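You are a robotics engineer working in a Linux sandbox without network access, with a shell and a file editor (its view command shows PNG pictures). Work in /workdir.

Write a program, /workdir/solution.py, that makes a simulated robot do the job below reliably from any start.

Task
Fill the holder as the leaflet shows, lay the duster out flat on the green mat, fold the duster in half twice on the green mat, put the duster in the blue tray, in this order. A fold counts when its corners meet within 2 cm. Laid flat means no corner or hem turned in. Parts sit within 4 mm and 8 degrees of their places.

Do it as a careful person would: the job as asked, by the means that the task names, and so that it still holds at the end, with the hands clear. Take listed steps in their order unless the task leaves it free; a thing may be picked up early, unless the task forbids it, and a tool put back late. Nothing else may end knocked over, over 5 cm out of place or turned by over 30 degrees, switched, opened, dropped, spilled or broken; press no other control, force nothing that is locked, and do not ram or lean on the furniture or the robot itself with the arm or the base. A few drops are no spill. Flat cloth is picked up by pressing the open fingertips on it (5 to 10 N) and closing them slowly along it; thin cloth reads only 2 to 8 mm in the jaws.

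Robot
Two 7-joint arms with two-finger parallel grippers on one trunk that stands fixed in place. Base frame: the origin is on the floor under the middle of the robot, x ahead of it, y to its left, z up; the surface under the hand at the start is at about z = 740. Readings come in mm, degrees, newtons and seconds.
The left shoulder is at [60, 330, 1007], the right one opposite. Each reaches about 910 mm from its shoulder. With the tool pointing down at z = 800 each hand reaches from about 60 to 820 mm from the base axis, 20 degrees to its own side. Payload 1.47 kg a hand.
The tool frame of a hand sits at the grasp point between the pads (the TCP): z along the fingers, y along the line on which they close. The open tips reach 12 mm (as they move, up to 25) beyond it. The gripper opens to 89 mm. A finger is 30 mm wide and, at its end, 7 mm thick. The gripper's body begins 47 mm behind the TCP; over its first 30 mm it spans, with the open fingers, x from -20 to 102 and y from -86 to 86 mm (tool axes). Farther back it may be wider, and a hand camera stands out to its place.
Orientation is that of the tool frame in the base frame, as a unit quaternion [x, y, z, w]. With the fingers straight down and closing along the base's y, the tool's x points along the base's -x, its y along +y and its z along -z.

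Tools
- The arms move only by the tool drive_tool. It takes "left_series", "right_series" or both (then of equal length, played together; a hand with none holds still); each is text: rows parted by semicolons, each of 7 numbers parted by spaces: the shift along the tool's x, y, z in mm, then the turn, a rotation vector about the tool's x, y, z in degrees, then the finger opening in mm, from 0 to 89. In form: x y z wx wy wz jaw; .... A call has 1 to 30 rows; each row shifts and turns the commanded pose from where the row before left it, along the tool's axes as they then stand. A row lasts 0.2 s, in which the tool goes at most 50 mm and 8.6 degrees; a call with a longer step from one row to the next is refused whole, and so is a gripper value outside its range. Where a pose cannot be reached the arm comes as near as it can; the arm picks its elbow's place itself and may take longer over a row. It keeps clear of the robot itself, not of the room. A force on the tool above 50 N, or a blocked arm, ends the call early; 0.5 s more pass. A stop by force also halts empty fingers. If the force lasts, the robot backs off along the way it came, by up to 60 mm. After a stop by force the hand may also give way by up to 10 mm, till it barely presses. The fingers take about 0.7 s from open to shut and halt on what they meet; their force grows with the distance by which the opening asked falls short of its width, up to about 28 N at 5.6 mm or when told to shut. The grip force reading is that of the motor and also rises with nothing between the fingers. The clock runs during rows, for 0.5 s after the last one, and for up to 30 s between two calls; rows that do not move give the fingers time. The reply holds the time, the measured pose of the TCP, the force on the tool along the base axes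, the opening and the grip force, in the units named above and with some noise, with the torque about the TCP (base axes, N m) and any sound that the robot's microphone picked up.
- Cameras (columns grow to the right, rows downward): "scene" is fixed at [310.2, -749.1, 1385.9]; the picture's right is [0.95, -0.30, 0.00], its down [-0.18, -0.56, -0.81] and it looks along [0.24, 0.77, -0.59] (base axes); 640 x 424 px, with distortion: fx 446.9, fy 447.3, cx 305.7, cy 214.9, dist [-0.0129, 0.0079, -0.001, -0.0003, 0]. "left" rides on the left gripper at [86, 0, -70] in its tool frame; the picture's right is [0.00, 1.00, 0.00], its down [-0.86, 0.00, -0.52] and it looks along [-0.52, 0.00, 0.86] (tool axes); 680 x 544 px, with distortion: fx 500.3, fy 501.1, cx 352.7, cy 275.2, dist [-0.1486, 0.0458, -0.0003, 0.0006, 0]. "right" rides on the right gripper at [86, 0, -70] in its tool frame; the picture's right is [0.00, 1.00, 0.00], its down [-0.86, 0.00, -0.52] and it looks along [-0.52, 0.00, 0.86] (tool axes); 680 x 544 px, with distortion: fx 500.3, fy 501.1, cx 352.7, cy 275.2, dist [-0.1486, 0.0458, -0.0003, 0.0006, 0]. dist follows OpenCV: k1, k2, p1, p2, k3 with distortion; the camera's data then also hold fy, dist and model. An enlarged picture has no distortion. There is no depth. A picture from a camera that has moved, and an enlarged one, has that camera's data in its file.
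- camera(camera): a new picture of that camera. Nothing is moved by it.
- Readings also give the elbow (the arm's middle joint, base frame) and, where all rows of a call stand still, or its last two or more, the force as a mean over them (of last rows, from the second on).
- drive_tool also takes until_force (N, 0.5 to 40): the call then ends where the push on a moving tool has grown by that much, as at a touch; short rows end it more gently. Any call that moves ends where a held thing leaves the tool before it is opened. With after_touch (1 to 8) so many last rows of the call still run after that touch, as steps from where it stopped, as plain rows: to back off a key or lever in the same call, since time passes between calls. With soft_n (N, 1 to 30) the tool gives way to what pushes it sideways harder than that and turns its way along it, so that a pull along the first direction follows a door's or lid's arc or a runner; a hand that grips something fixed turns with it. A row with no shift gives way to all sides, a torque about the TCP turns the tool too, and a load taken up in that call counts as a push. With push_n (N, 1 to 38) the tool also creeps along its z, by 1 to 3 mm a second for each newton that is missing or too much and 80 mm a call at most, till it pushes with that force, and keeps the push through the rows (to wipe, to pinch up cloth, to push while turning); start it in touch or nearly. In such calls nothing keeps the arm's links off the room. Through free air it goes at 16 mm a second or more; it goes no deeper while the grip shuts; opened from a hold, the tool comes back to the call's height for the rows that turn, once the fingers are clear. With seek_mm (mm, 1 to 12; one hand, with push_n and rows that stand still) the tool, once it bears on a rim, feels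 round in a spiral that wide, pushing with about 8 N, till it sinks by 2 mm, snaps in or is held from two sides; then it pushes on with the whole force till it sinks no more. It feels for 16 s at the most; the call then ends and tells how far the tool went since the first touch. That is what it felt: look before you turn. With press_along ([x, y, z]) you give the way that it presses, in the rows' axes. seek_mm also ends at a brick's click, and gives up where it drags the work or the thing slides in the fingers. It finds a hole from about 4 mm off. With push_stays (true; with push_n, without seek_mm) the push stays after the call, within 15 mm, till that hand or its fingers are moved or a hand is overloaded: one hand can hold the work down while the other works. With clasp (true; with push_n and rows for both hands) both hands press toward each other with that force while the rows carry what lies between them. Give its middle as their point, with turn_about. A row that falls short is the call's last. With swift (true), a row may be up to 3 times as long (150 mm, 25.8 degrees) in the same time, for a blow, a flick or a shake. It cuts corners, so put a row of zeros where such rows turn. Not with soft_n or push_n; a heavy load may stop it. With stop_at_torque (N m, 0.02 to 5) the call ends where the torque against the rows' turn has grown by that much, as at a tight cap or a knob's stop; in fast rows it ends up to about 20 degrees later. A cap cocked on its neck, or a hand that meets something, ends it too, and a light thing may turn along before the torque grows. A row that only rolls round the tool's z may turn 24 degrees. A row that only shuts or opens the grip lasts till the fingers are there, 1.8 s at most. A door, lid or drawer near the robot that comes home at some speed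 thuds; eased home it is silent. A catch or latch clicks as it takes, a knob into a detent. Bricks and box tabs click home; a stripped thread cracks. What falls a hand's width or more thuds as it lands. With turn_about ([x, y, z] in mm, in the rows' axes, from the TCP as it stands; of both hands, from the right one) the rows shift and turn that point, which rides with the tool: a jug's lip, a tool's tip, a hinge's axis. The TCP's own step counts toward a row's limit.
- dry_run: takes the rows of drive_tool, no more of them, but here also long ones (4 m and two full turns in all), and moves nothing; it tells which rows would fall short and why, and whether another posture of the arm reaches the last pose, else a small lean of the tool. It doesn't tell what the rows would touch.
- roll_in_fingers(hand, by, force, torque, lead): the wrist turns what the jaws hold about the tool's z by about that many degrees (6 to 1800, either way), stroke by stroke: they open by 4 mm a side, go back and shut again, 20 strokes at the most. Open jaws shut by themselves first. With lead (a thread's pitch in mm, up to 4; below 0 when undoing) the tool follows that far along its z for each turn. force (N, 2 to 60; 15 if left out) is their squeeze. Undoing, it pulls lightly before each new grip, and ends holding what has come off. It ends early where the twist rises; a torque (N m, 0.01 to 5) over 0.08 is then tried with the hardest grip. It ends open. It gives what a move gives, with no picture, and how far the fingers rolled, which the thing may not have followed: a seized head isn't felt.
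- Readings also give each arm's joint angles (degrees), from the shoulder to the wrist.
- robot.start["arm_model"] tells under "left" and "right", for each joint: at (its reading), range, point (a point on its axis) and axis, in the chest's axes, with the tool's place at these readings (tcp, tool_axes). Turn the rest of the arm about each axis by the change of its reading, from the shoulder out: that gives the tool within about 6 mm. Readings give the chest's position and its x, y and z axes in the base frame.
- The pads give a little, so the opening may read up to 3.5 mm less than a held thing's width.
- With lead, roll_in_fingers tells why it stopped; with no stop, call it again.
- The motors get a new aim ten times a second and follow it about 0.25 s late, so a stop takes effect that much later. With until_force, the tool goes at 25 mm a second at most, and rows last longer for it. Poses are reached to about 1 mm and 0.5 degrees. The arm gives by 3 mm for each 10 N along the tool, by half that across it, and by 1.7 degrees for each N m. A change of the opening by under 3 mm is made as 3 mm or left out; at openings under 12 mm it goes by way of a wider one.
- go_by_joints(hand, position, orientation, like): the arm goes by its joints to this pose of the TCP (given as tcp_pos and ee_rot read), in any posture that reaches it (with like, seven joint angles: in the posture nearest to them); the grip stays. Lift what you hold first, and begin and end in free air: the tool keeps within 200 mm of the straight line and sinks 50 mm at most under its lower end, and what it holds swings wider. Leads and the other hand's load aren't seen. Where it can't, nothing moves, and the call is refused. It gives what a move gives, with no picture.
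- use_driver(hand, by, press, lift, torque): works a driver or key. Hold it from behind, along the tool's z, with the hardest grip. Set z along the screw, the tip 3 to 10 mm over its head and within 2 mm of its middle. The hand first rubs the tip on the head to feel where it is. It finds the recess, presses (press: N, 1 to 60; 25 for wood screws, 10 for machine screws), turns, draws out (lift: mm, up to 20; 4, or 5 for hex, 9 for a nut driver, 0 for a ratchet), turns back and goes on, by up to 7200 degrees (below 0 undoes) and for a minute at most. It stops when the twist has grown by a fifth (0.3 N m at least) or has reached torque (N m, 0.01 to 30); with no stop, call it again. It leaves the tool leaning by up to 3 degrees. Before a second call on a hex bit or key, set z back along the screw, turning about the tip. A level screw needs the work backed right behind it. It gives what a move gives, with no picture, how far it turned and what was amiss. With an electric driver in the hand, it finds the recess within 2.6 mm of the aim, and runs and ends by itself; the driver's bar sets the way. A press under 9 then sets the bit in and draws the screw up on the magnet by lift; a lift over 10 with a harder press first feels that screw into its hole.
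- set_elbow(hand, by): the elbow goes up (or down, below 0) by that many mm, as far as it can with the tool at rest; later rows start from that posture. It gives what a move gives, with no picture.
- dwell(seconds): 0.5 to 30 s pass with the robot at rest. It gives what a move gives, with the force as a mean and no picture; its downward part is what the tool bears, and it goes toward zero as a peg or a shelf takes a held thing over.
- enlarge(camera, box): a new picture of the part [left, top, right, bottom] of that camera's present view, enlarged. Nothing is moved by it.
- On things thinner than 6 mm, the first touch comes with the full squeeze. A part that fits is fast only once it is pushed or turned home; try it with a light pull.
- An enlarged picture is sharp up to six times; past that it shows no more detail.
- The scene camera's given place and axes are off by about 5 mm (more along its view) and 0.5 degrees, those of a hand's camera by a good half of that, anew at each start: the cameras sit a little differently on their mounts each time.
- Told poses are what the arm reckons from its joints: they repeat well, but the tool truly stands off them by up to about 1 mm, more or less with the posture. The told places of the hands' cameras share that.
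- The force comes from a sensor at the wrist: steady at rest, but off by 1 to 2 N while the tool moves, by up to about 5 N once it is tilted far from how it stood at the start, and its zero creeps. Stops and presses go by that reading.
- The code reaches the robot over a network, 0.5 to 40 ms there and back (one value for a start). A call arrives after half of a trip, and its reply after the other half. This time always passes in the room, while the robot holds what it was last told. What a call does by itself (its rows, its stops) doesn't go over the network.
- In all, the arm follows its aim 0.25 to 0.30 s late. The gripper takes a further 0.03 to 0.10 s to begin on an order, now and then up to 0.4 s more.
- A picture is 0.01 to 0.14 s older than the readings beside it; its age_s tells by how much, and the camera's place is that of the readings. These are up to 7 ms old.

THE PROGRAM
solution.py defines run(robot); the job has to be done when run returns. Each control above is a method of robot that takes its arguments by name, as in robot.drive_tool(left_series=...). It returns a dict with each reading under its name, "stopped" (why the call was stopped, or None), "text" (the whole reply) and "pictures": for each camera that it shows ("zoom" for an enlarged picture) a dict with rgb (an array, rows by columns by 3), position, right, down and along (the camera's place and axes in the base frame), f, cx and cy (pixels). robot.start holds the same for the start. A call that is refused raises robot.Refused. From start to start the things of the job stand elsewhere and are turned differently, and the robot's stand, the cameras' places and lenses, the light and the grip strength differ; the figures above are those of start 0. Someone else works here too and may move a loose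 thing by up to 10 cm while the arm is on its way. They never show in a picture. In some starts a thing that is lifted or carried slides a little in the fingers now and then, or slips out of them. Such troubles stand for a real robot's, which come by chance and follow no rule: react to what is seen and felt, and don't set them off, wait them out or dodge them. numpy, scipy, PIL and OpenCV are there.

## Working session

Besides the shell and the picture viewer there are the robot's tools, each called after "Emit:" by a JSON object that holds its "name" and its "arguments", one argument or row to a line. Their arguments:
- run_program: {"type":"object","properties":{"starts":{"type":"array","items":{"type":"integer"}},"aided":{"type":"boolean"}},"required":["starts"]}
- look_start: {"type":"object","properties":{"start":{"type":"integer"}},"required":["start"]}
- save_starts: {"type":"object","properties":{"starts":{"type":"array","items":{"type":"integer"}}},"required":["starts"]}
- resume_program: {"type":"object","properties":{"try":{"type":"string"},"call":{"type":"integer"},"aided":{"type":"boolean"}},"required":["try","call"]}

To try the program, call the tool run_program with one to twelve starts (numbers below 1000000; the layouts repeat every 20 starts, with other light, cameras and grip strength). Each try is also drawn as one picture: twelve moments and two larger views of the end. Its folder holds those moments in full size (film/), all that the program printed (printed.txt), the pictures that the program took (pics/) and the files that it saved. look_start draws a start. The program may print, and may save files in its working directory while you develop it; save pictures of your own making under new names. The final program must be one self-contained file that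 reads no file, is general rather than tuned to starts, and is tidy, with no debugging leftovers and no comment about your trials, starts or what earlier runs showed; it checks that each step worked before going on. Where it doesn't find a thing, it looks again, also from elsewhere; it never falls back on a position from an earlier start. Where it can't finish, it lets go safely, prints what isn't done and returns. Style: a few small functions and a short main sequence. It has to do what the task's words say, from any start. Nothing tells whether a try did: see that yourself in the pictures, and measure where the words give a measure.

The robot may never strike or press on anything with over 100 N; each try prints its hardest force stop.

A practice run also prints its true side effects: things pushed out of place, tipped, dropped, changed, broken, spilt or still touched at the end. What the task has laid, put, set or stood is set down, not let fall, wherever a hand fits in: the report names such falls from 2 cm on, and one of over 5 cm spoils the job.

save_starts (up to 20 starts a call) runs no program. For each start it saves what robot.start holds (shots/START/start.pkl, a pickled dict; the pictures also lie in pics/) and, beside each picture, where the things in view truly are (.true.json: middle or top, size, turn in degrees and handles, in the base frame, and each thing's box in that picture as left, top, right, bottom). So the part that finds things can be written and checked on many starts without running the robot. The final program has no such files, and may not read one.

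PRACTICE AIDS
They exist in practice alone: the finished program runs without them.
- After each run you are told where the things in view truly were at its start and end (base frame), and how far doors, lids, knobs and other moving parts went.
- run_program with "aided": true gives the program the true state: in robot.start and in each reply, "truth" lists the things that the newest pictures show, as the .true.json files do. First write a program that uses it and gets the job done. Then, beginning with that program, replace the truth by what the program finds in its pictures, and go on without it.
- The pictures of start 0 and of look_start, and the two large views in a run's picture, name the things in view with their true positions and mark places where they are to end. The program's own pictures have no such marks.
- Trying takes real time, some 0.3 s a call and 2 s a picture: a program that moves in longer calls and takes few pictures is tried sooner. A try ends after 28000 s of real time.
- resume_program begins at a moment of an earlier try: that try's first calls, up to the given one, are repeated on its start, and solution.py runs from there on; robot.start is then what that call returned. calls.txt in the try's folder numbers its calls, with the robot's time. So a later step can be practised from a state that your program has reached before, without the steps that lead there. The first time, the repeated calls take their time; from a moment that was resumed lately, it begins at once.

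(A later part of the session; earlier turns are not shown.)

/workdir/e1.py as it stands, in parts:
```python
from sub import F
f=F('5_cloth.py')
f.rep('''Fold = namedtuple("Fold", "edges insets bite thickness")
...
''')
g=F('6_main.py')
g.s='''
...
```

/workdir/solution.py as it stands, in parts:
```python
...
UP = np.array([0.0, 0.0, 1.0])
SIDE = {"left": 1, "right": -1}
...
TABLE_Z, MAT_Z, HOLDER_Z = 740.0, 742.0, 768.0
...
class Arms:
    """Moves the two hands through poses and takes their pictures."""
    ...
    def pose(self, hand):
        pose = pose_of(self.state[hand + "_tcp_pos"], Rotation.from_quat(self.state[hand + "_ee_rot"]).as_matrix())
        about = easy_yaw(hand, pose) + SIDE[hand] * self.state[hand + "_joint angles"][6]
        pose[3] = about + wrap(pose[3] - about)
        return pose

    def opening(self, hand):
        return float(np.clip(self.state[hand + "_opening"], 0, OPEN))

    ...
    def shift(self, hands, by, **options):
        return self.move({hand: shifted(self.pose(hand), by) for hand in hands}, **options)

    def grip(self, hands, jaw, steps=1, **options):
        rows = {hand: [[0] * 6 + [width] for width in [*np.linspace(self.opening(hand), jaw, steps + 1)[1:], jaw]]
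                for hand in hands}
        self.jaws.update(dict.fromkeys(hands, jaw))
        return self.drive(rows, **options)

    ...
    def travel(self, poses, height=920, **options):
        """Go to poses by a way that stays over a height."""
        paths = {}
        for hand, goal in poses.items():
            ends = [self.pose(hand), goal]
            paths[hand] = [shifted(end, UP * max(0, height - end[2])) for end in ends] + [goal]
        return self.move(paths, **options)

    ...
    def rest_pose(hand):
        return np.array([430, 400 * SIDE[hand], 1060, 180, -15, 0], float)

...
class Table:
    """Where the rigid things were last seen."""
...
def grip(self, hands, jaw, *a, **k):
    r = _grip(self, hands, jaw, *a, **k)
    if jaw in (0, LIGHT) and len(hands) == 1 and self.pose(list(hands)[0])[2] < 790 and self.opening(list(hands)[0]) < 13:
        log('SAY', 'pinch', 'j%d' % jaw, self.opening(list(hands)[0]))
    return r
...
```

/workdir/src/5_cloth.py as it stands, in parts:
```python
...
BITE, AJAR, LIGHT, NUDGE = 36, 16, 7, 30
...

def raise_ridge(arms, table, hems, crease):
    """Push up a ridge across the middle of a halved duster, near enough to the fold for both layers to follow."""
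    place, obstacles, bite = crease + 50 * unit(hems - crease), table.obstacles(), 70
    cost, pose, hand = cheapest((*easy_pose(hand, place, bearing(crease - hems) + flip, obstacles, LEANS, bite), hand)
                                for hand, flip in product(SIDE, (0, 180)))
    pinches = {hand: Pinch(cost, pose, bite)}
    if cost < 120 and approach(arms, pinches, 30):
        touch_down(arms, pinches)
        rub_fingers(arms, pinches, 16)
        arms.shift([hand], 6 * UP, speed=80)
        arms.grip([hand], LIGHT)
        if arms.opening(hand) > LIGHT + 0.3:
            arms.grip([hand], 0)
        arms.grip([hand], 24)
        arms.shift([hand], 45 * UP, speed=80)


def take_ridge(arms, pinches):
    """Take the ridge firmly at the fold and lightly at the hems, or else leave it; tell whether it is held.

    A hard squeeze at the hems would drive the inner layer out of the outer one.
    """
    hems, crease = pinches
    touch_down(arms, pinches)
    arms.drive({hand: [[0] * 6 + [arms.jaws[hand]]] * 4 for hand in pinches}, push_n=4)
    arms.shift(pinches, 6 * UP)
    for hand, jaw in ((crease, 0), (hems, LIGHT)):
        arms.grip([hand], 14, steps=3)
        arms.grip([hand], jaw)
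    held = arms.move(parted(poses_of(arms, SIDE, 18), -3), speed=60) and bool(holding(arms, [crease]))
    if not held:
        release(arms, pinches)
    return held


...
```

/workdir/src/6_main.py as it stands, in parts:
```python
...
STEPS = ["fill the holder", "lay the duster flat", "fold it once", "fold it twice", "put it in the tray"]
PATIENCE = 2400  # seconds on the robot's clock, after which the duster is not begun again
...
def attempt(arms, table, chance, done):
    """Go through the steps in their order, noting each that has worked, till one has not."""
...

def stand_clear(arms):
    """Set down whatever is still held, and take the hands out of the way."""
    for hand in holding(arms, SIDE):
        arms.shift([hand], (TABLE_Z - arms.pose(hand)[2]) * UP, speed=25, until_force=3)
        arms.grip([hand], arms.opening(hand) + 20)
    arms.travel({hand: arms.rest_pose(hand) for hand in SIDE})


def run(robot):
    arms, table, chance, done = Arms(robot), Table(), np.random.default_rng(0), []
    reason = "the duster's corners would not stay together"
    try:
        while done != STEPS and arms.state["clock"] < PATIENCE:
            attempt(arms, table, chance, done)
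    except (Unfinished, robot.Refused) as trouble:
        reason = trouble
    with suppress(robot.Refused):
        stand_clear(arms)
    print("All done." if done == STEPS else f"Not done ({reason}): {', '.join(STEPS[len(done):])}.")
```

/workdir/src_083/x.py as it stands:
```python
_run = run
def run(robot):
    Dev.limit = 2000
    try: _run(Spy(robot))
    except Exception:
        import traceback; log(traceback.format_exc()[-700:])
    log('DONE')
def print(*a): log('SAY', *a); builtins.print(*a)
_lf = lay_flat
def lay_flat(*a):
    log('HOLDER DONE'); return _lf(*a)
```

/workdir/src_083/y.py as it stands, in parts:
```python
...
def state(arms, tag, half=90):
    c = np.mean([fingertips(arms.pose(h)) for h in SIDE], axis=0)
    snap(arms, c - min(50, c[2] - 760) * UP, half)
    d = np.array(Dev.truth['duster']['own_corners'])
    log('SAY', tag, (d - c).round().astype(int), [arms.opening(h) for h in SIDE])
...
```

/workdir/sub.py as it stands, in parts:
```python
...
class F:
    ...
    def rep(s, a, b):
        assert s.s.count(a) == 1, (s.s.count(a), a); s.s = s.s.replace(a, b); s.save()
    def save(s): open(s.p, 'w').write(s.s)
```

```bash
cd /workdir; sed -n '1,107p;133,362p' src/4_holder.py
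```

```text
# ---------------------------------------------------------------- what is on the table

UPRIGHT = [UP]
FALLEN = [-UP, *heading(np.arange(0, 360, 12))]


class Table:
    """Where the rigid things were last seen."""

    def __init__(self):
        self.mat = self.tray = self.holder = self.duster = self.crossing = None
        self.stances = {}
        self.seated, self.handled = set(), set()
        self.heap = np.zeros((0, 3))
        self.trailed = np.zeros(3)
        self.goes, self.nudged = 0, False

    def hole(self, part):
        return self.holder.centre + part.hole * heading(self.holder.yaw)

    def stance(self, part):
        return Stance(self.hole(part) - HOLE_DEPTH * UP, UP) if part in self.seated else self.stances.get(part)

    def spots(self, centre, half):
        """Places on the table round a centre, clear of the duster."""
        spots = grid(at_height(centre, MAT_Z), half, 3).reshape(-1, 3)
        room, _ = cKDTree(self.heap[:, :2]).query(spots[:, :2])
        return spots[(spots[:, 0] > self.near_edge()) & (room > 18)]

    def near_edge(self):
        return self.mat.centre[0] - MAT_SIZE[0] / 2 - 22

    def obstacles(self, but=None):
        """A cloud of points on all that the hands must not touch while they handle a part, or else the duster."""
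        clouds = [self.heap] if but else []
        for flat, depth in ((self.holder, 24), (self.tray, 16)):
            half = np.divide(flat.size, 2)
            block = box_points(((-half[0], half[0]), (-half[1], half[1]), (-depth, 2)), 8)
            walls = block[(np.abs(block[:, :2]) > half - 1).any(axis=1) | (flat is self.holder)]
            clouds.append(flat.centre + walls @ [heading(flat.yaw), heading(flat.yaw + 90), UP])
        for part in PARTS:
            stance = self.stance(part)
            if stance and part != but:
                clouds += [stance.foot + stance.axis * level + ring(stance.axis, 16) * radius
                           for low, high, wide, narrow, _ in part.bands
                           for level, radius in np.linspace((low, wide), (high, narrow), int((high - low) / 8) + 2)]
        return np.vstack(clouds)

    def see_holder(self, pictures):
        if self.holder:
            search = (self.holder.centre, 130, self.holder.yaw + np.arange(-60, 61, 4))
        else:
            search = (at_height(self.mat.centre, HOLDER_Z), 390, np.arange(0, 360, 4))
        flat, score = find_flat(pictures, "wood", HOLDER_SIZE, *search, holes_of(PARTS))
        guesses = [flat, self.holder or flat._replace(yaw=flat.yaw + 180)]
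        fits = [fit_flat(pictures, "wood", guess, holes_of(set(PARTS) - self.seated)) for guess in guesses]
        flat, share = max(fits, key=lambda fit: fit[1])
        found = share > 0.25 and (score > 0.3 or bool(self.seated))
        self.holder = flat if found else self.holder
        return found

    def see_square(self, pictures, colour, size, z, rim=np.inf):
        flat, score = find_flat(pictures, colour, size, np.array([720, -100, z]), 510, np.arange(-45, 45, 3), rim=rim)
        return fit_flat(pictures, colour, flat)[0] if score > 0.55 else None

    def see_tray(self, pictures):
        tray = self.see_square(pictures, "blue", TRAY_SIZE, TABLE_Z + 20, 16)
        self.tray = tray or self.tray
        return tray

    def see_part(self, pictures, part, spots):
        stance, score = find_part(pictures, part, spots, UPRIGHT)
        if score < 0.5 or part in self.handled:
            stance, score = max((stance, score), find_part(pictures, part, spots[::2], FALLEN), key=lambda fit: fit[1])
        self.stances[part] = stance if score > 0.35 else None
        return self.stances[part]

    def see_heap(self, pictures):
        points = grid(at_height(self.mat.centre, MAT_Z + 15), 540, 6)
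        match, _ = colour_at(pictures, "yellow", points)
        self.heap = points[ndimage.binary_opening(match > 0.6, iterations=3)] + 15 * UP


def survey(arms, table):
    """Find the mat, the tray, the holder and the loose parts, from as many places as it takes."""
    pictures = []
    arms.untwist()
    if table.mat is None:
        for x in (520, 400, 640):
            pictures += arms.look_with_both(np.array([x, 0, 0]), 550)
            table.mat = table.see_square(pictures, "mat", MAT_SIZE, MAT_Z)
            if table.mat:
                break
        else:
            raise Unfinished("the green mat was not found")
    for ahead, height, apart in ((30, 470, 160), (130, 500, 200), (-40, 500, 260), (60, 550, 330)):
        pictures = pictures[-2:] + arms.look_with_both(table.mat.centre + [ahead, 0, 0], height, apart)
        table.see_tray(pictures)
        table.see_heap(pictures)
        missing = [part.name for part in PARTS if part not in table.seated
                   and not table.see_part(pictures, part, table.spots(table.mat.centre, 420))]
        missing += ["holder"] * (not table.see_holder(pictures)) + ["blue tray"] * (not table.tray)
        if not missing:
            return
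    raise Unfinished("not found: " + ", ".join(missing))


def plan_transfer(table, part, goal):
    """The cost, hand, opening, grasp pose and end pose of the best way to stand a part at goal."""
    stance, obstacles = table.stance(part), table.obstacles(but=part)
    plans = []
    for hand, lean, spare in product(SIDE, (-20, -30, -8), (22, 10)):
        jaw = 2 * part.radius + spare
        taking, grasp = best_pose(hand, stance.foot + stance.axis * part.grip_height, lean, jaw, obstacles)
        putting, end = best_pose(hand, goal + UP * part.grip_height, lean, 2 * part.radius + 8, obstacles)
        plans.append((taking + putting + abs(lean + 20) - spare / 2, hand, jaw, grasp, end))
    return cheapest(plans)


def look_at_part(arms, table, part, hand, yaw):
    """Look closely at where a part was last seen; tell whether it is still about there."""
    before = table.stance(part)
    middle = before.foot + before.axis * part.height / 2
    views = [view_pose(hand, at_height(middle, 1040) + aside * heading(yaw), yaw) for aside in (75, -95)]
    for view in sorted(views, key=lambda view: strain(hand, view) > 30):
        arms.travel_alone(hand, view, jaw=OPEN, settle=1)
        after = table.see_part([arms.look(hand)], part, table.spots(middle, 120))
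        if after:
            return length(after.foot - before.foot) < 20 and after.axis @ before.axis > 0.9
    return False


def holds(arms, hand, part):
    return abs(arms.opening(hand) - 2 * part.radius) < 4


def let_go(arms, hand, part):
    arms.grip([hand], 2 * part.radius + 8)
    arms.shift([hand], 70 * UP, speed=120)


def take(arms, table, hand, part, jaw, grasp, headroom):
    """Close the fingers on a part; tell whether they hold it."""
    table.handled.add(part)
    table.stances[part] = None
    arms.travel_alone(hand, shifted(grasp, headroom * UP), jaw=jaw, height=905)
    if arms.move({hand: grasp}, speed=40, until_force=4):
        arms.grip([hand], 2 * part.radius - 8, steps=2)
        if holds(arms, hand, part):
            arms.jaws[hand] = 0
            return True
        arms.grip([hand], jaw)
    arms.shift([hand], 90 * UP, speed=120)
    return False


def see_held(arms, hand, part, held, lift, tilt):
    """The stance in the tool frame of a part held over the mat, fitted from a guess."""
    pose = arms.pose(hand)
    axes = tool_axes(pose)
    guess = Stance(pose[:3] + axes @ held.foot, axes @ held.axis)
    stance, _ = fit_part([arms.look(hand)], part, guess, lift, tilt, (4 + lift, 2.5, 1, 1))
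    return Stance((stance.foot - pose[:3]) @ axes, stance.axis @ axes)


def carrying_height(table, part, start, end, spare):
    """The height of the hand at which it passes over all that is near its way, with room to spare under the part."""
    obstacles = table.obstacles(but=part)
    gaps, _ = cKDTree(np.linspace(start[:2], end[:2], 60)).query(obstacles[:, :2])
    under_part = obstacles[gaps < part.radius + 30, 2].max(initial=MAT_Z)
    under_hand = obstacles[gaps < 130, 2].max(initial=MAT_Z)
    return max(under_part + spare + part.grip_height, under_hand + 20) + PAD[2]


def carry(arms, table, hand, part, end, clear):
    """Carry the held part to at least a given height over a pose; tell whether it is still held."""
    height = carrying_height(table, part, arms.pose(hand), end, 45)
    over = max(end[2] + clear, carrying_height(table, part, end, end, 20))
    arrived = arms.travel({hand: shifted(end, (over - end[2]) * UP)}, height, speed=170, settle=1)
    return arrived and holds(arms, hand, part)


def set_down(arms, table, hand, part, end, held=None):
    """Put the held part on the mat; where its stance in the hand is given, level it first."""
    if carry(arms, table, hand, part, end, 25):
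        if held:
            axis = see_held(arms, hand, part, held, 5, 6).axis
            end = np.array([*end[:4], np.degrees(np.arctan2(-axis[0], -axis[2])), 0])
            arms.move({hand: shifted(end, 25 * UP)}, speed=60)
        arms.move({hand: shifted(end, -12 * UP)}, speed=20, until_force=2.5)
    let_go(arms, hand, part)


def free_spot(table, part):
    """A place on the mat with room round it, which both hands reach."""
    spots = grid(table.mat.centre, 120, 15).reshape(-1, 3)
    room, _ = cKDTree(table.obstacles(but=part)[:, :2]).query(spots[:, :2])
    return at_height(spots[np.argmax(np.minimum(room, 120) - length(spots[:, :2] - [430, 0]) / 8)], MAT_Z)


def rake(arms, table, part):
    """Draw a lying part that cannot be grasped out along its length, under the shut fingertips."""
    stance, obstacles = table.stance(part), table.obstacles(but=part)
    pull = 80 * at_height(stance.axis, 0) * np.sign(stance.axis @ (free_spot(table, part) - stance.foot))
    top = stance.foot + stance.axis * 0.4 * part.height + UP * part.radius
    poses = [(hand, tip_pose(top, yaw, *tilt)) for hand, yaw, tilt in product(SIDE, range(0, 360, 30), TILTS)]
    cost, hand, pose = cheapest((strain(hand, pose) + np.hypot(*pose[4:]) / 2
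                                 + max(crowding(shifted(pose, share * pull), 0, obstacles) for share in (0, 0.5, 1)), hand, pose)
                                for hand, pose in poses)
    table.stances[part] = None
    if cost < 110 and arms.travel_alone(hand, shifted(pose, 20 * UP), jaw=0):
        arms.move({hand: shifted(pose, -10 * UP)}, speed=15, until_force=2)
        arms.shift([hand], pull, speed=30, push_n=4, press_along=(-UP @ tool_axes(pose)).tolist())
        arms.shift([hand], 40 * UP, speed=60)


def turn_up(arms, table, part):
    """Bring a fallen part one step nearer to standing: into free room, or a quarter turn up."""
    stance, obstacles, spot = table.stance(part), table.obstacles(but=part), free_spot(table, part)
    lying = abs(stance.axis[2]) < 0.7
    along = min(part.grip_height, part.height / 2 + 10) if lying else part.height / 2
    place, jaw = stance.foot + stance.axis * along, 2 * part.radius + 20
    yaws = [bearing(stance.axis)] if lying else range(0, 360, 10)
    plans = []
    for hand in SIDE:
        raised = UP * max(0, 22 - part.radius)
        taking, grasp = best_pose(hand, place + raised, -50, jaw, obstacles, yaws)
        putting, end = best_pose(hand, spot + UP * (along if lying else part.radius), 40, jaw, obstacles)
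        plans.append((taking + putting, hand, grasp, end))
        for flip, lean in product((0, 180), (0, -20, 20, -40, 40) if lying else ()):
            raised = UP * max(0, 16 + abs(lean) / 6 - part.radius)
            taking, grasp = best_pose(hand, place + raised, lean, jaw, obstacles, [yaws[0] + flip])
            turns = easy_yaw(hand, spot) + flip + np.arange(-50, 51, 10)
            putting, end = best_pose(hand, spot + UP * part.radius + raised, lean, jaw, obstacles, turns)
            plans.append((taking + putting + 70 + abs(lean) / 2, hand, grasp, end))
    cost, hand, grasp, end = cheapest(plans)
    if cost > 220 + 3 * table.goes:
        rake(arms, table, part)
    elif look_at_part(arms, table, part, hand, easy_yaw(hand, place)):
        now = table.stance(part)
        grasp = shifted(grasp, at_height(now.foot + now.axis * along - place, 0))
        if take(arms, table, hand, part, jaw, grasp, 2 * part.radius + 15):
            set_down(arms, table, hand, part, end)


def see_hole(arms, table, hand, part):
    """The middle of the part's hole as the hand's camera shows it from close by, or None."""
    picture = arms.look(hand)
    holes = holes_of(set(PARTS) - table.seated)
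    fits = []
    for along in (0, -9, 9):
        guess = table.holder._replace(centre=table.holder.centre + along * heading(table.holder.yaw))
        flat, share = fit_flat([picture], "wood", guess, holes, 2.0, (6, 3, 1.2, 1.2))
        hole = Flat(flat.centre + part.hole * heading(flat.yaw), 0, (0, 0))
        rim, rim_share = fit_flat([picture], "wood", hole, holes_of([part._replace(hole=0)]), 0.01, (1.2,))
        if share > 0.3 and rim_share > 0.3 and abs(flat.centre[2] - HOLDER_Z) < 10:
            fits.append((share + rim_share, flat, (hole.centre + rim.centre) / 2))
    if not fits:
        return None
    _, flat, hole = max(fits, key=lambda fit: fit[0])
    table.holder = flat._replace(centre=at_height(flat.centre, HOLDER_Z))
    return hole


def insert(arms, hand, part, held, end, hole):
    """Lower the held part into the hole, trying beside the aim if need be; tell whether it went home."""
    rim = pose_with(held.foot, hole, *end[3:])
    sight = hole - rim[:3] - tool_axes(rim) @ CAMERA
    rim = shifted(rim, sight * (HOLDER_Z - hole[2]) / sight[2])
    arms.travel({hand: shifted(rim, 22 * UP)}, arms.pose(hand)[2], speed=100)
    depth = 0
    for aside in POKES:
        aim = shifted(rim, aside @ heading([end[3], end[3] + 90]))
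        if arms.move({hand: shifted(aim, (4 - depth) * UP)}, speed=25, settle=1, until_force=3):
            arms.move({hand: [shifted(aim, (2 - depth) * UP), shifted(aim, -27 * UP)]}, speed=15, until_force=3)
        if rim[2] - arms.pose(hand)[2] < 16:
            arms.press_down(hand, 4, 6)
        depth = rim[2] - arms.pose(hand)[2]
        if 6 < depth < HOLE_DEPTH + 5:
            return holds(arms, hand, part)
        arms.shift([hand], (max(depth, 0) + 9) * UP, speed=50)
        if abs(depth) > 6:
            break
        depth = min(depth, 0)
    return False


def look_at_holder(arms, table, hand):
    """Find the holder anew with one hand, which may be holding a part."""
    pictures = []
    for aside in (0, 90 * SIDE[hand]):
        eye = at_height(table.holder.centre, 1150) + [-50, aside, 0]
        arms.travel({hand: view_pose(hand, eye)}, height=960, speed=170, settle=1)
        pictures.append(arms.look(hand))
        if table.see_holder(pictures):
            return True
    return False


def seat(arms, table, part):
    """One go at standing an upright part in its hole."""
    cost, hand, jaw, grasp, end = plan_transfer(table, part, table.hole(part) - HOLE_DEPTH * UP)
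    direct = cost < 150
    if not direct:
        cost, hand, jaw, grasp, end = plan_transfer(table, part, free_spot(table, part))
    if not look_at_part(arms, table, part, hand, grasp[3]):
        return
    stance = table.stance(part)
    grasp = pose_with(PAD, stance.foot + stance.axis * part.grip_height, *grasp[3:])
    if not take(arms, table, hand, part, jaw, grasp, part.height - part.grip_height + 22):
        return
    axes = tool_axes(grasp)
    held = Stance((stance.foot - grasp[:3]) @ axes, stance.axis @ axes)
    held = see_held(arms, hand, part, held, 0.2, 1.0)
    for _ in range(2 if direct else 0):
        short = shifted(end, (2 * part.radius + 5) * heading(end[3]))
        if not carry(arms, table, hand, part, short, HOLE_DEPTH + 30):
            break
        hole = see_hole(arms, table, hand, part)
        if hole is not None and insert(arms, hand, part, held, end, hole):
            let_go(arms, hand, part)
            table.seated.add(part)
            return
        if hole is not None or not look_at_holder(arms, table, hand):
            break
        place = table.hole(part) + UP * (part.grip_height - HOLE_DEPTH)
        cost, end = best_pose(hand, place, grasp[4], 2 * part.radius + 8, table.obstacles(but=part))
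        if cost > 150:
            break
    if holds(arms, hand, part):
        place = free_spot(table, part) + UP * part.grip_height
        set_down(arms, table, hand, part, best_pose(hand, place, grasp[4], jaw, table.obstacles(but=part))[1], held)


def holder_is_full(arms, table):
    """Look at the holder again, from elsewhere if need be, and count a part as loose if it does not show in its hole."""
    unseen = table.seated
```

```bash
cd /workdir; cat > e3.py <<'E'
from sub import F
f=F('5_cloth.py')
f.rep('''def raise_ridge(''','''def nip_lightly(arms, hand):
    """Close the fingers lightly on a ridge, and firmly only if its top stays wedged between them."""
    arms.grip([hand], LIGHT)
    if arms.opening(hand) > LIGHT + 0.4:
        arms.grip([hand], 0)


def raise_ridge(''')
f.rep('''        arms.grip([hand], LIGHT)
        if arms.opening(hand) > LIGHT + 0.3:
            arms.grip([hand], 0)
''','''        nip_lightly(arms, hand)
''')
f.rep('''    for hand, jaw in ((crease, 0), (hems, LIGHT)):
        arms.grip([hand], 14, steps=3)
        arms.grip([hand], jaw)
''','''    arms.grip([crease], 14, steps=3)
    arms.grip([crease], 0)
    arms.grip([hems], 14, steps=3)
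    nip_lightly(arms, hems)
''')
g=F('6_main.py')
g.s=g.s[:g.s.index('def stand_clear')]+'''def stand_clear(arms):
    """Set down whatever is still held, and take the hands out of the way."""
    hands = [hand for hand in SIDE if arms.jaws[hand] <= LIGHT and arms.opening(hand) > 0.9]
    if hands:
        arms.shift(hands, (TABLE_Z - arms.pose(hands[0])[2]) * UP, speed=25, until_force=3)
        arms.grip(hands, arms.opening(hands[0]) + 20)
    arms.travel({hand: arms.rest_pose(hand) for hand in SIDE})


def run(robot):
    arms, table, chance, done, troubles = Arms(robot), Table(), np.random.default_rng(0), [], []
    while done != STEPS and arms.state["clock"] < PATIENCE and len(troubles) < 3:
        try:
            attempt(arms, table, chance, done)
        except (Unfinished, robot.Refused) as trouble:
            troubles.append(trouble)
        with suppress(robot.Refused):
            stand_clear(arms)
    reason = troubles[-1] if len(troubles) == 3 else "out of time"
    print("All done." if done == STEPS else f"Not done ({reason}): {', '.join(STEPS[len(done):])}.")
'''
g.save()
x=F('x.py'); x.rep('Dev.limit = 2000','Dev.limit = 7800')
E
python3 e3.py; ./build.sh x; python3 -m pyflakes solution.py 2>&1 | head; cat sm.py | head -50; df -h /workdir | tail -1
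```

```text
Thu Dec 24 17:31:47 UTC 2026
python3.13: No module named pyflakes
import sys, glob, re, json, numpy as np
for d in sorted(sum((glob.glob(f'/workdir/runs/{a}*') for a in sys.argv[1:] if a[0] != '-'), [])):
    L = open(d + '/log.txt').read().split('\n'); k = next((i for i, l in enumerate(L) if 'HOLDER DONE' in l), 0)
    H = '\n'.join(L[:k]); out = [f"== {d.split('/')[-1]} pokes {H.count('press_along')} seats {H.count(' seat ')} ups {H.count('turn_up')} stops {H.count('STOP')} notes {H.count('NOTE')}; end {L[-2].split()[0]}s\n"]
    own = None; rest = L[k + 1:]
    for i, l in enumerate(rest):
        m = re.match(r' *\d+ +[\d.]+ #(\d+) +(.*)', l)
        if not m:
            if l.strip() and not l.startswith('  '): out.append(l[:100] + '\n')
            continue
        n, t = m.groups()
        if t.startswith('TRUE'): own = np.array(json.loads(re.search(r'\[\[.*\]\]', t).group()))
        elif t.startswith('SEEN'):
            w = t.split(); a = float(w[3]); last = next((o for o in out[::-1] if o.startswith('>')), ''); nxt = next((x for x in rest[i:] if '>> ' in x), '')
            s = f"{a*100:.0f}"; fr = np.array(json.loads(w[11])); long = False
            if 'fold' in last or 'put' in last:
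                long = True; s += f" #{n} {w[1]} d{w[7]} e{w[9]}"
                if own is not None:
                    if 'first' in last:
                        o = own[np.argsort(-own[:, 1])]; prs = [p[np.argsort(p[:, 2])] for p in (o[:2], o[2:])]
                        s += ' GAP' + str([(p[1] - p[0]).tolist() for p in prs]).replace(' ', '')
                    else:
                        o = own[np.argsort(own[:, 2])]; s += ' GAP %.0f ' % np.linalg.norm(own - own[:, None], axis=2).max() + str((o[1:] - o[0]).tolist()).replace(' ', '')
            elif a > 0.74 and ('-v' in sys.argv or 'wipe' not in nxt and ('-q' not in sys.argv or 'spread' not in nxt)):
                long = True; s += f" #{n} {w[1]} f{w[5]}"
                if own is not None: s += ' own' + str([(own[np.argmin(np.linalg.norm(own[:, :2] - q, axis=1))] - [*q, 743]).tolist() for q in fr]).replace(' ', '').replace('],[', ' ')
            out.append(s + ('\n' if long else ' '))
        elif t.startswith('ACT'): out.append('>' + t[4:].replace(' True', '').replace(' None', '').replace('spread', 'S').replace('drag_out', 'D').replace('wipe', 'w')[:60] + ' ')
        elif t.startswith('HELD'): out.append(re.sub(r'(\.\d)0', r'\1', t[5:]).strip() if '-q' not in sys.argv else '')
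        elif t.startswith(("STOP", "NOTE", "SAY")) and "guard" not in t: out.append('!' + re.sub(r'stopped in row \d+|; the comm.*', '', t)[:110] + ("\n" if t.startswith("SAY") and "pinch " not in t else " "))
        elif t.startswith('pinch') and t.endswith('False'): out.append('!miss ')
    print(re.sub(r'!STOP +\((l|r)\w+ hand\): the held thing left the tool', '!LOST', ''.join(out)).replace('!SAY pinch ', 'P').replace('>S False', 's').rstrip())
/dev/vda        252G  7.0G   75G   9% /
```

Emit:
{"name": "run_program", "arguments": {
  "starts": [200,201,202,203,204,206,207,208,210,212,215,219],
  "aided": true
}}

```text
start 200: the program ran to its end; ended at 960 s after 455 calls; force stops 0; side effects: none; picture: runs/085_start200/film.png
truly, at the start (base frame, mm): wooden holder middle [735.0, 40.0, 755.0], turned -109.0 degrees; spray bottle middle [512.0, -22.0, 799.0], turned -138.0 degrees; glue stick middle [481.0, 135.0, 786.0], turned 9.0 degrees; grease pot middle [482.0, 75.0, 766.0], turned 149.0 degrees; oil bottle middle [607.0, -133.0, 791.0], turned 152.0 degrees; nozzle tube middle [577.0, 82.0, 774.0], turned 14.0 degrees; duster middle [468.0, 250.0, 759.0], its own corners [[576.0, 293.0, 756.0], [538.0, 220.0, 758.0], [364.0, 203.0, 741.0], [464.0, 319.0, 741.0]], 24% lying open; green mat top [547.0, 2.0, 742.0], turned -90.0 degrees; blue tray top [491.0, -302.0, 744.0], turned -92.0 degrees; blue tray middle [491.0, -302.0, 751.0], turned -92.0 degrees
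truly, at the end (base frame, mm): wooden holder middle [735.0, 40.0, 755.0], turned -109.0 degrees; spray bottle middle [766.0, 128.0, 807.0], turned -120.0 degrees; glue stick middle [753.0, 86.0, 794.0], turned -31.0 degrees; grease pot middle [733.0, 38.0, 775.0], turned 167.0 degrees; oil bottle middle [718.0, -13.0, 800.0], turned -159.0 degrees; nozzle tube middle [704.0, -52.0, 783.0], turned 33.0 degrees; duster middle [502.0, -291.0, 748.0], its own corners [[463.0, -209.0, 763.0], [462.0, -210.0, 750.0], [458.0, -210.0, 757.0], [456.0, -211.0, 758.0]], 26% lying open; green mat top [547.0, 2.0, 742.0], turned -90.0 degrees; blue tray top [491.0, -302.0, 744.0], turned -92.0 degrees; blue tray middle [491.0, -302.0, 751.0], turned -92.0 degrees
All done.

start 201: the program ran to its end; ended at 2590 s after 1175 calls; force stops 0; side effects: none; picture: runs/085_start201/film.png
truly, at the start (base frame, mm): wooden holder middle [645.0, -175.0, 755.0], turned -85.0 degrees; spray bottle middle [596.0, 41.0, 799.0], turned -158.0 degrees; glue stick middle [544.0, 161.0, 786.0], turned -54.0 degrees; grease pot middle [312.0, 103.0, 766.0], turned 0.0 degrees; oil bottle middle [466.0, 25.0, 791.0], turned -143.0 degrees; nozzle tube middle [498.0, -37.0, 774.0], turned -76.0 degrees; duster middle [441.0, 281.0, 758.0], its own corners [[535.0, 306.0, 741.0], [487.0, 243.0, 763.0], [343.0, 231.0, 741.0], [438.0, 368.0, 741.0]], 25% lying open; green mat top [447.0, 2.0, 742.0], turned -90.0 degrees; blue tray top [372.0, -184.0, 746.0], turned -180.0 degrees; blue tray middle [372.0, -184.0, 753.0], turned -180.0 degrees
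truly, at the end (base frame, mm): wooden holder middle [645.0, -175.0, 755.0], turned -85.0 degrees; spray bottle middle [639.0, -82.0, 807.0], turned -175.0 degrees; glue stick middle [642.0, -128.0, 794.0], turned -2.0 degrees; grease pot middle [645.0, -177.0, 774.0], turned -7.0 degrees; oil bottle middle [650.0, -229.0, 799.0], turned -72.0 degrees; nozzle tube middle [654.0, -270.0, 782.0], turned 21.0 degrees; duster middle [374.0, 64.0, 747.0], its own corners [[330.0, -1.0, 765.0], [298.0, 13.0, 743.0], [280.0, 14.0, 743.0], [313.0, 6.0, 762.0]], 28% lying open; green mat top [447.0, 2.0, 742.0], turned -90.0 degrees; blue tray top [372.0, -212.0, 745.0], turned -180.0 degrees; blue tray middle [372.0, -212.0, 752.0], turned -180.0 degrees
Not done (out of time): fold it twice, put it in the tray.

start 202: the program ran to its end; ended at 2065 s after 908 calls; force stops 0; side effects: none; picture: runs/085_start202/film.png
truly, at the start (base frame, mm): wooden holder middle [712.0, -310.0, 753.0], turned 84.0 degrees; spray bottle middle [587.0, -272.0, 799.0], turned 106.0 degrees; glue stick middle [379.0, -236.0, 786.0], turned -35.0 degrees; grease pot middle [488.0, -268.0, 766.0], turned 171.0 degrees; oil bottle middle [428.0, -183.0, 791.0], turned -171.0 degrees; nozzle tube middle [599.0, 2.0, 774.0], turned -75.0 degrees; duster middle [506.0, 167.0, 759.0], its own corners [[609.0, 205.0, 751.0], [570.0, 143.0, 752.0], [419.0, 140.0, 742.0], [473.0, 249.0, 741.0]], 23% lying open; green mat top [497.0, -148.0, 742.0], turned -90.0 degrees; blue tray top [496.0, -435.0, 744.0], turned -102.0 degrees; blue tray middle [496.0, -435.0, 751.0], turned -102.0 degrees
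truly, at the end (base frame, mm): wooden holder middle [712.0, -310.0, 753.0], turned 84.0 degrees; spray bottle middle [703.0, -402.0, 806.0], turned 115.0 degrees; glue stick middle [708.0, -355.0, 793.0], turned -65.0 degrees; grease pot middle [712.0, -307.0, 773.0], turned -148.0 degrees; oil bottle middle [719.0, -256.0, 798.0], turned -81.0 degrees; nozzle tube middle [722.0, -213.0, 781.0], turned -35.0 degrees; duster middle [498.0, -437.0, 749.0], its own corners [[453.0, -366.0, 754.0], [462.0, -368.0, 753.0], [454.0, -347.0, 749.0], [456.0, -354.0, 762.0]], 27% lying open; green mat top [497.0, -148.0, 742.0], turned -90.0 degrees; blue tray top [496.0, -435.0, 744.0], turned -102.0 degrees; blue tray middle [496.0, -435.0, 751.0], turned -102.0 degrees
All done.

start 203: the program ran to its end; ended at 1926 s after 897 calls; force stops 0; side effects: none; picture: runs/085_start203/film.png
truly, at the start (base frame, mm): wooden holder middle [716.0, -7.0, 753.0], turned -84.0 degrees; spray bottle middle [468.0, 69.0, 799.0], turned -14.0 degrees; glue stick middle [553.0, -25.0, 786.0], turned -6.0 degrees; grease pot middle [505.0, -101.0, 766.0], turned -39.0 degrees; oil bottle middle [363.0, 134.0, 790.0], turned -144.0 degrees; nozzle tube middle [641.0, 97.0, 774.0], turned -147.0 degrees; duster middle [498.0, 218.0, 758.0], its own corners [[581.0, 281.0, 741.0], [567.0, 190.0, 757.0], [416.0, 181.0, 742.0], [417.0, 275.0, 745.0]], 25% lying open; green mat top [497.0, -48.0, 742.0], turned -90.0 degrees; blue tray top [574.0, -269.0, 745.0], turned -175.0 degrees; blue tray middle [574.0, -269.0, 752.0], turned -175.0 degrees
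truly, at the end (base frame, mm): wooden holder middle [717.0, -7.0, 753.0], turned -84.0 degrees; spray bottle middle [708.0, 84.0, 806.0], turned 36.0 degrees; glue stick middle [712.0, 39.0, 793.0], turned -36.0 degrees; grease pot middle [717.0, -9.0, 773.0], turned -60.0 degrees; oil bottle middle [724.0, -63.0, 798.0], turned -91.0 degrees; nozzle tube middle [727.0, -104.0, 781.0], turned -87.0 degrees; duster middle [578.0, -259.0, 750.0], its own corners [[527.0, -182.0, 758.0], [521.0, -183.0, 747.0], [522.0, -205.0, 753.0], [532.0, -183.0, 761.0]], 27% lying open; green mat top [497.0, -48.0, 742.0], turned -90.0 degrees; blue tray top [574.0, -269.0, 745.0], turned -175.0 degrees; blue tray middle [574.0, -269.0, 752.0], turned -175.0 degrees
All done.

start 204: the program ran to its end; ended at 1882 s after 892 calls; force stops 0; side effects: none; picture: runs/085_start204/film.png
truly, at the start (base frame, mm): wooden holder middle [714.0, -63.0, 753.0], turned -91.0 degrees; spray bottle middle [408.0, -44.0, 799.0], turned 8.0 degrees; glue stick middle [516.0, -2.0, 786.0], turned 122.0 degrees; grease pot middle [472.0, 84.0, 766.0], turned 133.0 degrees; oil bottle middle [512.0, -69.0, 791.0], turned 103.0 degrees; nozzle tube middle [342.0, 30.0, 774.0], turned -104.0 degrees; duster middle [462.0, 377.0, 758.0], its own corners [[560.0, 432.0, 741.0], [527.0, 371.0, 775.0], [385.0, 333.0, 741.0], [383.0, 424.0, 755.0]], 23% lying open; green mat top [447.0, 52.0, 742.0], turned -90.0 degrees; blue tray top [418.0, -242.0, 744.0], turned -96.0 degrees; blue tray middle [418.0, -242.0, 751.0], turned -96.0 degrees
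truly, at the end (base frame, mm): wooden holder middle [716.0, -63.0, 753.0], turned -91.0 degrees; spray bottle middle [718.0, 28.0, 806.0], turned 69.0 degrees; glue stick middle [716.0, -16.0, 793.0], turned 161.0 degrees; grease pot middle [717.0, -65.0, 773.0], turned 101.0 degrees; oil bottle middle [716.0, -120.0, 798.0], turned -177.0 degrees; nozzle tube middle [714.0, -159.0, 781.0], turned -124.0 degrees; duster middle [407.0, -245.0, 748.0], its own corners [[347.0, -180.0, 755.0], [343.0, -182.0, 750.0], [348.0, -171.0, 750.0], [352.0, -172.0, 750.0]], 27% lying open; green mat top [447.0, 52.0, 742.0], turned -90.0 degrees; blue tray top [418.0, -242.0, 744.0], turned -96.0 degrees; blue tray middle [418.0, -242.0, 751.0], turned -96.0 degrees; teal t-shirt middle [504.0, -709.0, 775.0], its own corners (two of the hem, then the upper outer ends) [[423.0, -704.0, 742.0], [499.0, -686.0, 741.0], [520.0, -807.0, 741.0], [443.0, -636.0, 743.0]], the middle of its top edge [596.0, -761.0, 742.0], 17% lying open
All done.

start 206: the program ran to its end; ended at 2142 s after 993 calls; force stops 0; side effects: none; picture: runs/085_start206/film.png
truly, at the start (base frame, mm): wooden holder middle [690.0, -190.0, 755.0], turned 118.0 degrees; spray bottle middle [652.0, 50.0, 799.0], turned -73.0 degrees; glue stick middle [434.0, -146.0, 786.0], turned -84.0 degrees; grease pot middle [517.0, -125.0, 766.0], turned 130.0 degrees; oil bottle middle [532.0, -191.0, 791.0], turned 27.0 degrees; nozzle tube middle [500.0, 81.0, 774.0], turned -56.0 degrees; duster middle [437.0, 279.0, 758.0], its own corners [[526.0, 344.0, 745.0], [500.0, 270.0, 761.0], [356.0, 197.0, 742.0], [407.0, 342.0, 741.0]], 23% lying open; green mat top [497.0,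 -48.0, 742.0], turned -90.0 degrees; blue tray top [456.0, -364.0, 744.0], turned -91.0 degrees; blue tray middle [456.0, -364.0, 751.0], turned -91.0 degrees
truly, at the end (base frame, mm): wooden holder middle [691.0, -190.0, 755.0], turned 118.0 degrees; spray bottle middle [736.0, -271.0, 807.0], turned -103.0 degrees; glue stick middle [715.0, -232.0, 794.0], turned 146.0 degrees; grease pot middle [692.0, -187.0, 775.0], turned 39.0 degrees; oil bottle middle [667.0, -139.0, 800.0], turned -84.0 degrees; nozzle tube middle [647.0, -103.0, 783.0], turned -156.0 degrees; duster middle [469.0, -354.0, 749.0], its own corners [[431.0, -273.0, 754.0], [438.0, -273.0, 752.0], [439.0, -271.0, 767.0], [428.0, -274.0, 754.0]], 26% lying open; green mat top [497.0, -48.0, 742.0], turned -90.0 degrees; blue tray top [456.0, -364.0, 744.0], turned -91.0 degrees; blue tray middle [456.0, -364.0, 751.0], turned -91.0 degrees
All done.

start 207: the program ran to its end; ended at 548 s after 268 calls; force stops 0; side effects: none; picture: runs/085_start207/film.png
truly, at the start (base frame, mm): wooden holder middle [558.0, 95.0, 755.0], turned -83.0 degrees; spray bottle middle [392.0, -102.0, 799.0], turned -12.0 degrees; glue stick middle [318.0, -52.0, 786.0], turned 144.0 degrees; grease pot middle [339.0, 52.0, 766.0], turned -101.0 degrees; oil bottle middle [433.0, -170.0, 791.0], turned -95.0 degrees; nozzle tube middle [532.0, -134.0, 774.0], turned -4.0 degrees; duster middle [359.0, 206.0, 758.0], its own corners [[463.0, 247.0, 741.0], [430.0, 183.0, 755.0], [283.0, 197.0, 742.0], [284.0, 265.0, 748.0]], 23% lying open; green mat top [397.0, -98.0, 742.0], turned -90.0 degrees; blue tray top [430.0, -371.0, 744.0], turned -89.0 degrees; blue tray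 middle [430.0, -371.0, 751.0], turned -89.0 degrees; leaflet middle [753.0, -104.0, 873.0], turned -89.0 degrees
truly, at the end (base frame, mm): wooden holder middle [558.0, 95.0, 755.0], turned -83.0 degrees; spray bottle middle [548.0, 187.0, 806.0], turned 28.0 degrees; glue stick middle [553.0, 141.0, 794.0], turned 145.0 degrees; grease pot middle [558.0, 92.0, 775.0], turned -101.0 degrees; oil bottle middle [565.0, 39.0, 800.0], turned -105.0 degrees; nozzle tube middle [570.0, 0.0, 784.0], turned 36.0 degrees; duster middle [442.0, -360.0, 748.0], its own corners [[397.0, -280.0, 756.0], [395.0, -282.0, 757.0], [404.0, -279.0, 763.0], [403.0, -280.0, 752.0]], 26% lying open; green mat top [397.0, -98.0, 742.0], turned -90.0 degrees; blue tray top [430.0, -371.0, 744.0], turned -89.0 degrees; blue tray middle [430.0, -371.0, 751.0], turned -89.0 degrees
All done.

start 208: the program ran to its end; ended at 1817 s after 856 calls; force stops 2, the hardest at 50 N; side effects: none; picture: runs/085_start208/film.png
truly, at the start (base frame, mm): wooden holder middle [639.0, 128.0, 755.0], turned 120.0 degrees; spray bottle middle [491.0, -40.0, 799.0], turned 121.0 degrees; glue stick middle [359.0, 94.0, 786.0], turned 10.0 degrees; grease pot middle [468.0, 77.0, 766.0], turned 24.0 degrees; oil bottle middle [432.0, -119.0, 791.0], turned 177.0 degrees; nozzle tube middle [590.0, -138.0, 774.0], turned -81.0 degrees; duster middle [400.0, 218.0, 760.0], its own corners [[506.0, 271.0, 744.0], [470.0, 199.0, 761.0], [308.0, 176.0, 743.0], [311.0, 267.0, 749.0]], 25% lying open; green mat top [447.0, 2.0, 742.0], turned -90.0 degrees; blue tray top [525.0, -292.0, 744.0], turned -85.0 degrees; blue tray middle [525.0, -292.0, 751.0], turned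 -85.0 degrees
truly, at the end (base frame, mm): wooden holder middle [638.0, 127.0, 755.0], turned 118.0 degrees; spray bottle middle [683.0, 46.0, 807.0], turned 129.0 degrees; glue stick middle [661.0, 87.0, 794.0], turned 29.0 degrees; grease pot middle [638.0, 129.0, 775.0], turned 34.0 degrees; oil bottle middle [612.0, 178.0, 800.0], turned 150.0 degrees; nozzle tube middle [592.0, 211.0, 783.0], turned -99.0 degrees; duster middle [527.0, -287.0, 748.0], its own corners [[473.0, -215.0, 762.0], [473.0, -216.0, 760.0], [471.0, -216.0, 756.0], [474.0, -217.0, 752.0]], 26% lying open; green mat top [447.0, 2.0, 742.0], turned -90.0 degrees; blue tray top [525.0, -292.0, 744.0], turned -85.0 degrees; blue tray middle [525.0, -292.0, 751.0], turned -85.0 degrees
All done.

start 210: the program ran to its end; ended at 2561 s after 1150 calls; force stops 1, the hardest at 50 N; side effects: none; picture: runs/085_start210/film.png
truly, at the start (base frame, mm): wooden holder middle [657.0, 242.0, 755.0], turned 91.0 degrees; spray bottle middle [544.0, 30.0, 799.0], turned -5.0 degrees; glue stick middle [601.0, -8.0, 786.0], turned -28.0 degrees; grease pot middle [539.0, -52.0, 766.0], turned 179.0 degrees; oil bottle middle [701.0, -60.0, 791.0], turned 166.0 degrees; nozzle tube middle [586.0, 90.0, 774.0], turned -108.0 degrees; duster middle [490.0, 299.0, 756.0], its own corners [[583.0, 331.0, 741.0], [539.0, 268.0, 769.0], [398.0, 242.0, 741.0], [433.0, 376.0, 742.0]], 26% lying open; green mat top [547.0, 52.0, 742.0], turned -90.0 degrees; blue tray top [521.0, -259.0, 744.0], turned -94.0 degrees; blue tray middle [521.0, -259.0, 751.0], turned -94.0 degrees
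truly, at the end (base frame, mm): wooden holder middle [683.0, 242.0, 755.0], turned 91.0 degrees; duster middle [465.0, 1.0, 747.0], its own corners [[366.0, -14.0, 744.0], [407.0, -68.0, 747.0], [429.0, -87.0, 757.0], [372.0, -6.0, 754.0]], 31% lying open; green mat top [547.0, 52.0, 742.0], turned -90.0 degrees; blue tray top [521.0, -259.0, 744.0], turned -94.0 degrees; blue tray middle [521.0, -259.0, 751.0], turned -94.0 degrees
Not done (out of time): fold it twice, put it in the tray.

start 212: the program ran to its end; ended at 3135 s after 1456 calls; force stops 0; side effects: none; picture: runs/085_start212/film.png
truly, at the start (base frame, mm): wooden holder middle [727.0, 61.0, 755.0], turned 67.0 degrees; spray bottle middle [549.0, -97.0, 799.0], turned -25.0 degrees; glue stick middle [420.0, -143.0, 786.0], turned -91.0 degrees; grease pot middle [517.0, -5.0, 766.0], turned 117.0 degrees; oil bottle middle [440.0, -17.0, 791.0], turned 105.0 degrees; nozzle tube middle [606.0, -124.0, 774.0], turned -112.0 degrees; duster middle [511.0, 262.0, 757.0], its own corners [[600.0, 311.0, 741.0], [558.0, 234.0, 769.0], [426.0, 171.0, 741.0], [447.0, 327.0, 750.0]], 25% lying open; green mat top [547.0, -98.0, 742.0], turned -90.0 degrees; blue tray top [505.0, -395.0, 744.0], turned -89.0 degrees; blue tray middle [505.0, -395.0, 751.0], turned -89.0 degrees
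truly, at the end (base frame, mm): wooden holder middle [727.0, 61.0, 755.0], turned 67.0 degrees; spray bottle middle [693.0, -23.0, 809.0], turned 5.0 degrees; glue stick middle [710.0, 19.0, 795.0], turned -31.0 degrees; grease pot middle [729.0, 64.0, 775.0], turned 77.0 degrees; oil bottle middle [750.0, 112.0, 799.0], turned -135.0 degrees; nozzle tube middle [767.0, 151.0, 782.0], turned -142.0 degrees; duster middle [466.0, -145.0, 746.0], its own corners [[393.0, -76.0, 747.0], [381.0, -96.0, 752.0], [408.0, -87.0, 743.0], [418.0, -82.0, 747.0]], 30% lying open; green mat top [547.0, -98.0, 742.0], turned -90.0 degrees; blue tray top [505.0, -395.0, 744.0], turned -89.0 degrees; blue tray middle [505.0, -395.0, 751.0], turned -89.0 degrees
Not done (out of time): fold it twice, put it in the tray.

start 215: the program ran to its end; ended at 2074 s after 1049 calls; force stops 0; side effects: none; picture: runs/085_start215/film.png
truly, at the start (base frame, mm): wooden holder middle [692.0, -232.0, 755.0], turned 95.0 degrees; spray bottle middle [551.0, 20.0, 799.0], turned 129.0 degrees; glue stick middle [414.0, 25.0, 786.0], turned 171.0 degrees; grease pot middle [466.0, -104.0, 766.0], turned 67.0 degrees; oil bottle middle [515.0, -177.0, 791.0], turned 159.0 degrees; nozzle tube middle [442.0, -216.0, 774.0], turned -52.0 degrees; duster middle [451.0, 213.0, 759.0], its own corners [[547.0, 262.0, 741.0], [519.0, 191.0, 760.0], [378.0, 194.0, 742.0], [388.0, 284.0, 744.0]], 22% lying open; green mat top [497.0, -98.0, 742.0], turned -90.0 degrees; blue tray top [496.0, -399.0, 744.0], turned -92.0 degrees; blue tray middle [496.0, -399.0, 751.0], turned -92.0 degrees
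truly, at the end (base frame, mm): wooden holder middle [693.0, -226.0, 755.0], turned 96.0 degrees; spray bottle middle [703.0, -318.0, 807.0], turned 80.0 degrees; glue stick middle [699.0, -272.0, 794.0], turned 122.0 degrees; grease pot middle [693.0, -224.0, 774.0], turned 118.0 degrees; oil bottle middle [690.0, -169.0, 799.0], turned -85.0 degrees; nozzle tube middle [685.0, -129.0, 782.0], turned 5.0 degrees; duster middle [497.0, -398.0, 750.0], its own corners [[451.0, -326.0, 763.0], [459.0, -313.0, 747.0], [442.0, -322.0, 750.0], [442.0, -325.0, 751.0]], 27% lying open; green mat top [497.0, -98.0, 742.0], turned -90.0 degrees; blue tray top [496.0, -399.0, 744.0], turned -92.0 degrees; blue tray middle [496.0, -399.0, 751.0], turned -92.0 degrees
All done.

start 219: the program ran to its end; ended at 2800 s after 1237 calls; force stops 2, the hardest at 50 N; side effects: none; picture: runs/085_start219/film.png
truly, at the start (base frame, mm): wooden holder middle [577.0, -64.0, 755.0], turned 78.0 degrees; spray bottle middle [378.0, -174.0, 799.0], turned 145.0 degrees; glue stick middle [481.0, 76.0, 786.0], turned 24.0 degrees; grease pot middle [350.0, -67.0, 766.0], turned -48.0 degrees; oil bottle middle [273.0, -108.0, 791.0], turned 117.0 degrees; nozzle tube middle [358.0, -2.0, 774.0], turned 56.0 degrees; duster middle [361.0, 247.0, 758.0], its own corners [[461.0, 301.0, 741.0], [434.0, 222.0, 751.0], [275.0, 210.0, 742.0], [282.0, 308.0, 753.0]], 25% lying open; green mat top [397.0, -48.0, 742.0], turned -90.0 degrees; blue tray top [409.0, -337.0, 744.0], turned -93.0 degrees; blue tray middle [409.0, -337.0, 751.0], turned -93.0 degrees; leaflet middle [765.0, 54.0, 873.0], turned -95.0 degrees
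truly, at the end (base frame, mm): wooden holder middle [577.0, -64.0, 755.0], turned 78.0 degrees; spray bottle middle [560.0, -155.0, 808.0], turned 168.0 degrees; glue stick middle [568.0, -111.0, 795.0], turned -112.0 degrees; grease pot middle [578.0, -61.0, 775.0], turned -43.0 degrees; oil bottle middle [590.0, -10.0, 799.0], turned 47.0 degrees; nozzle tube middle [599.0, 31.0, 782.0], turned -45.0 degrees; duster middle [340.0, -76.0, 762.0], its own corners [[372.0, 29.0, 749.0], [341.0, -143.0, 763.0], [352.0, -5.0, 750.0], [394.0, -56.0, 776.0]], 23% lying open; green mat top [397.0, -48.0, 742.0], turned -90.0 degrees; blue tray top [409.0, -339.0, 744.0], turned -92.0 degrees; blue tray middle [409.0, -339.0, 751.0], turned -92.0 degrees
Not done (out of time): lay the duster flat, fold it once, fold it twice, put it in the tray.
```

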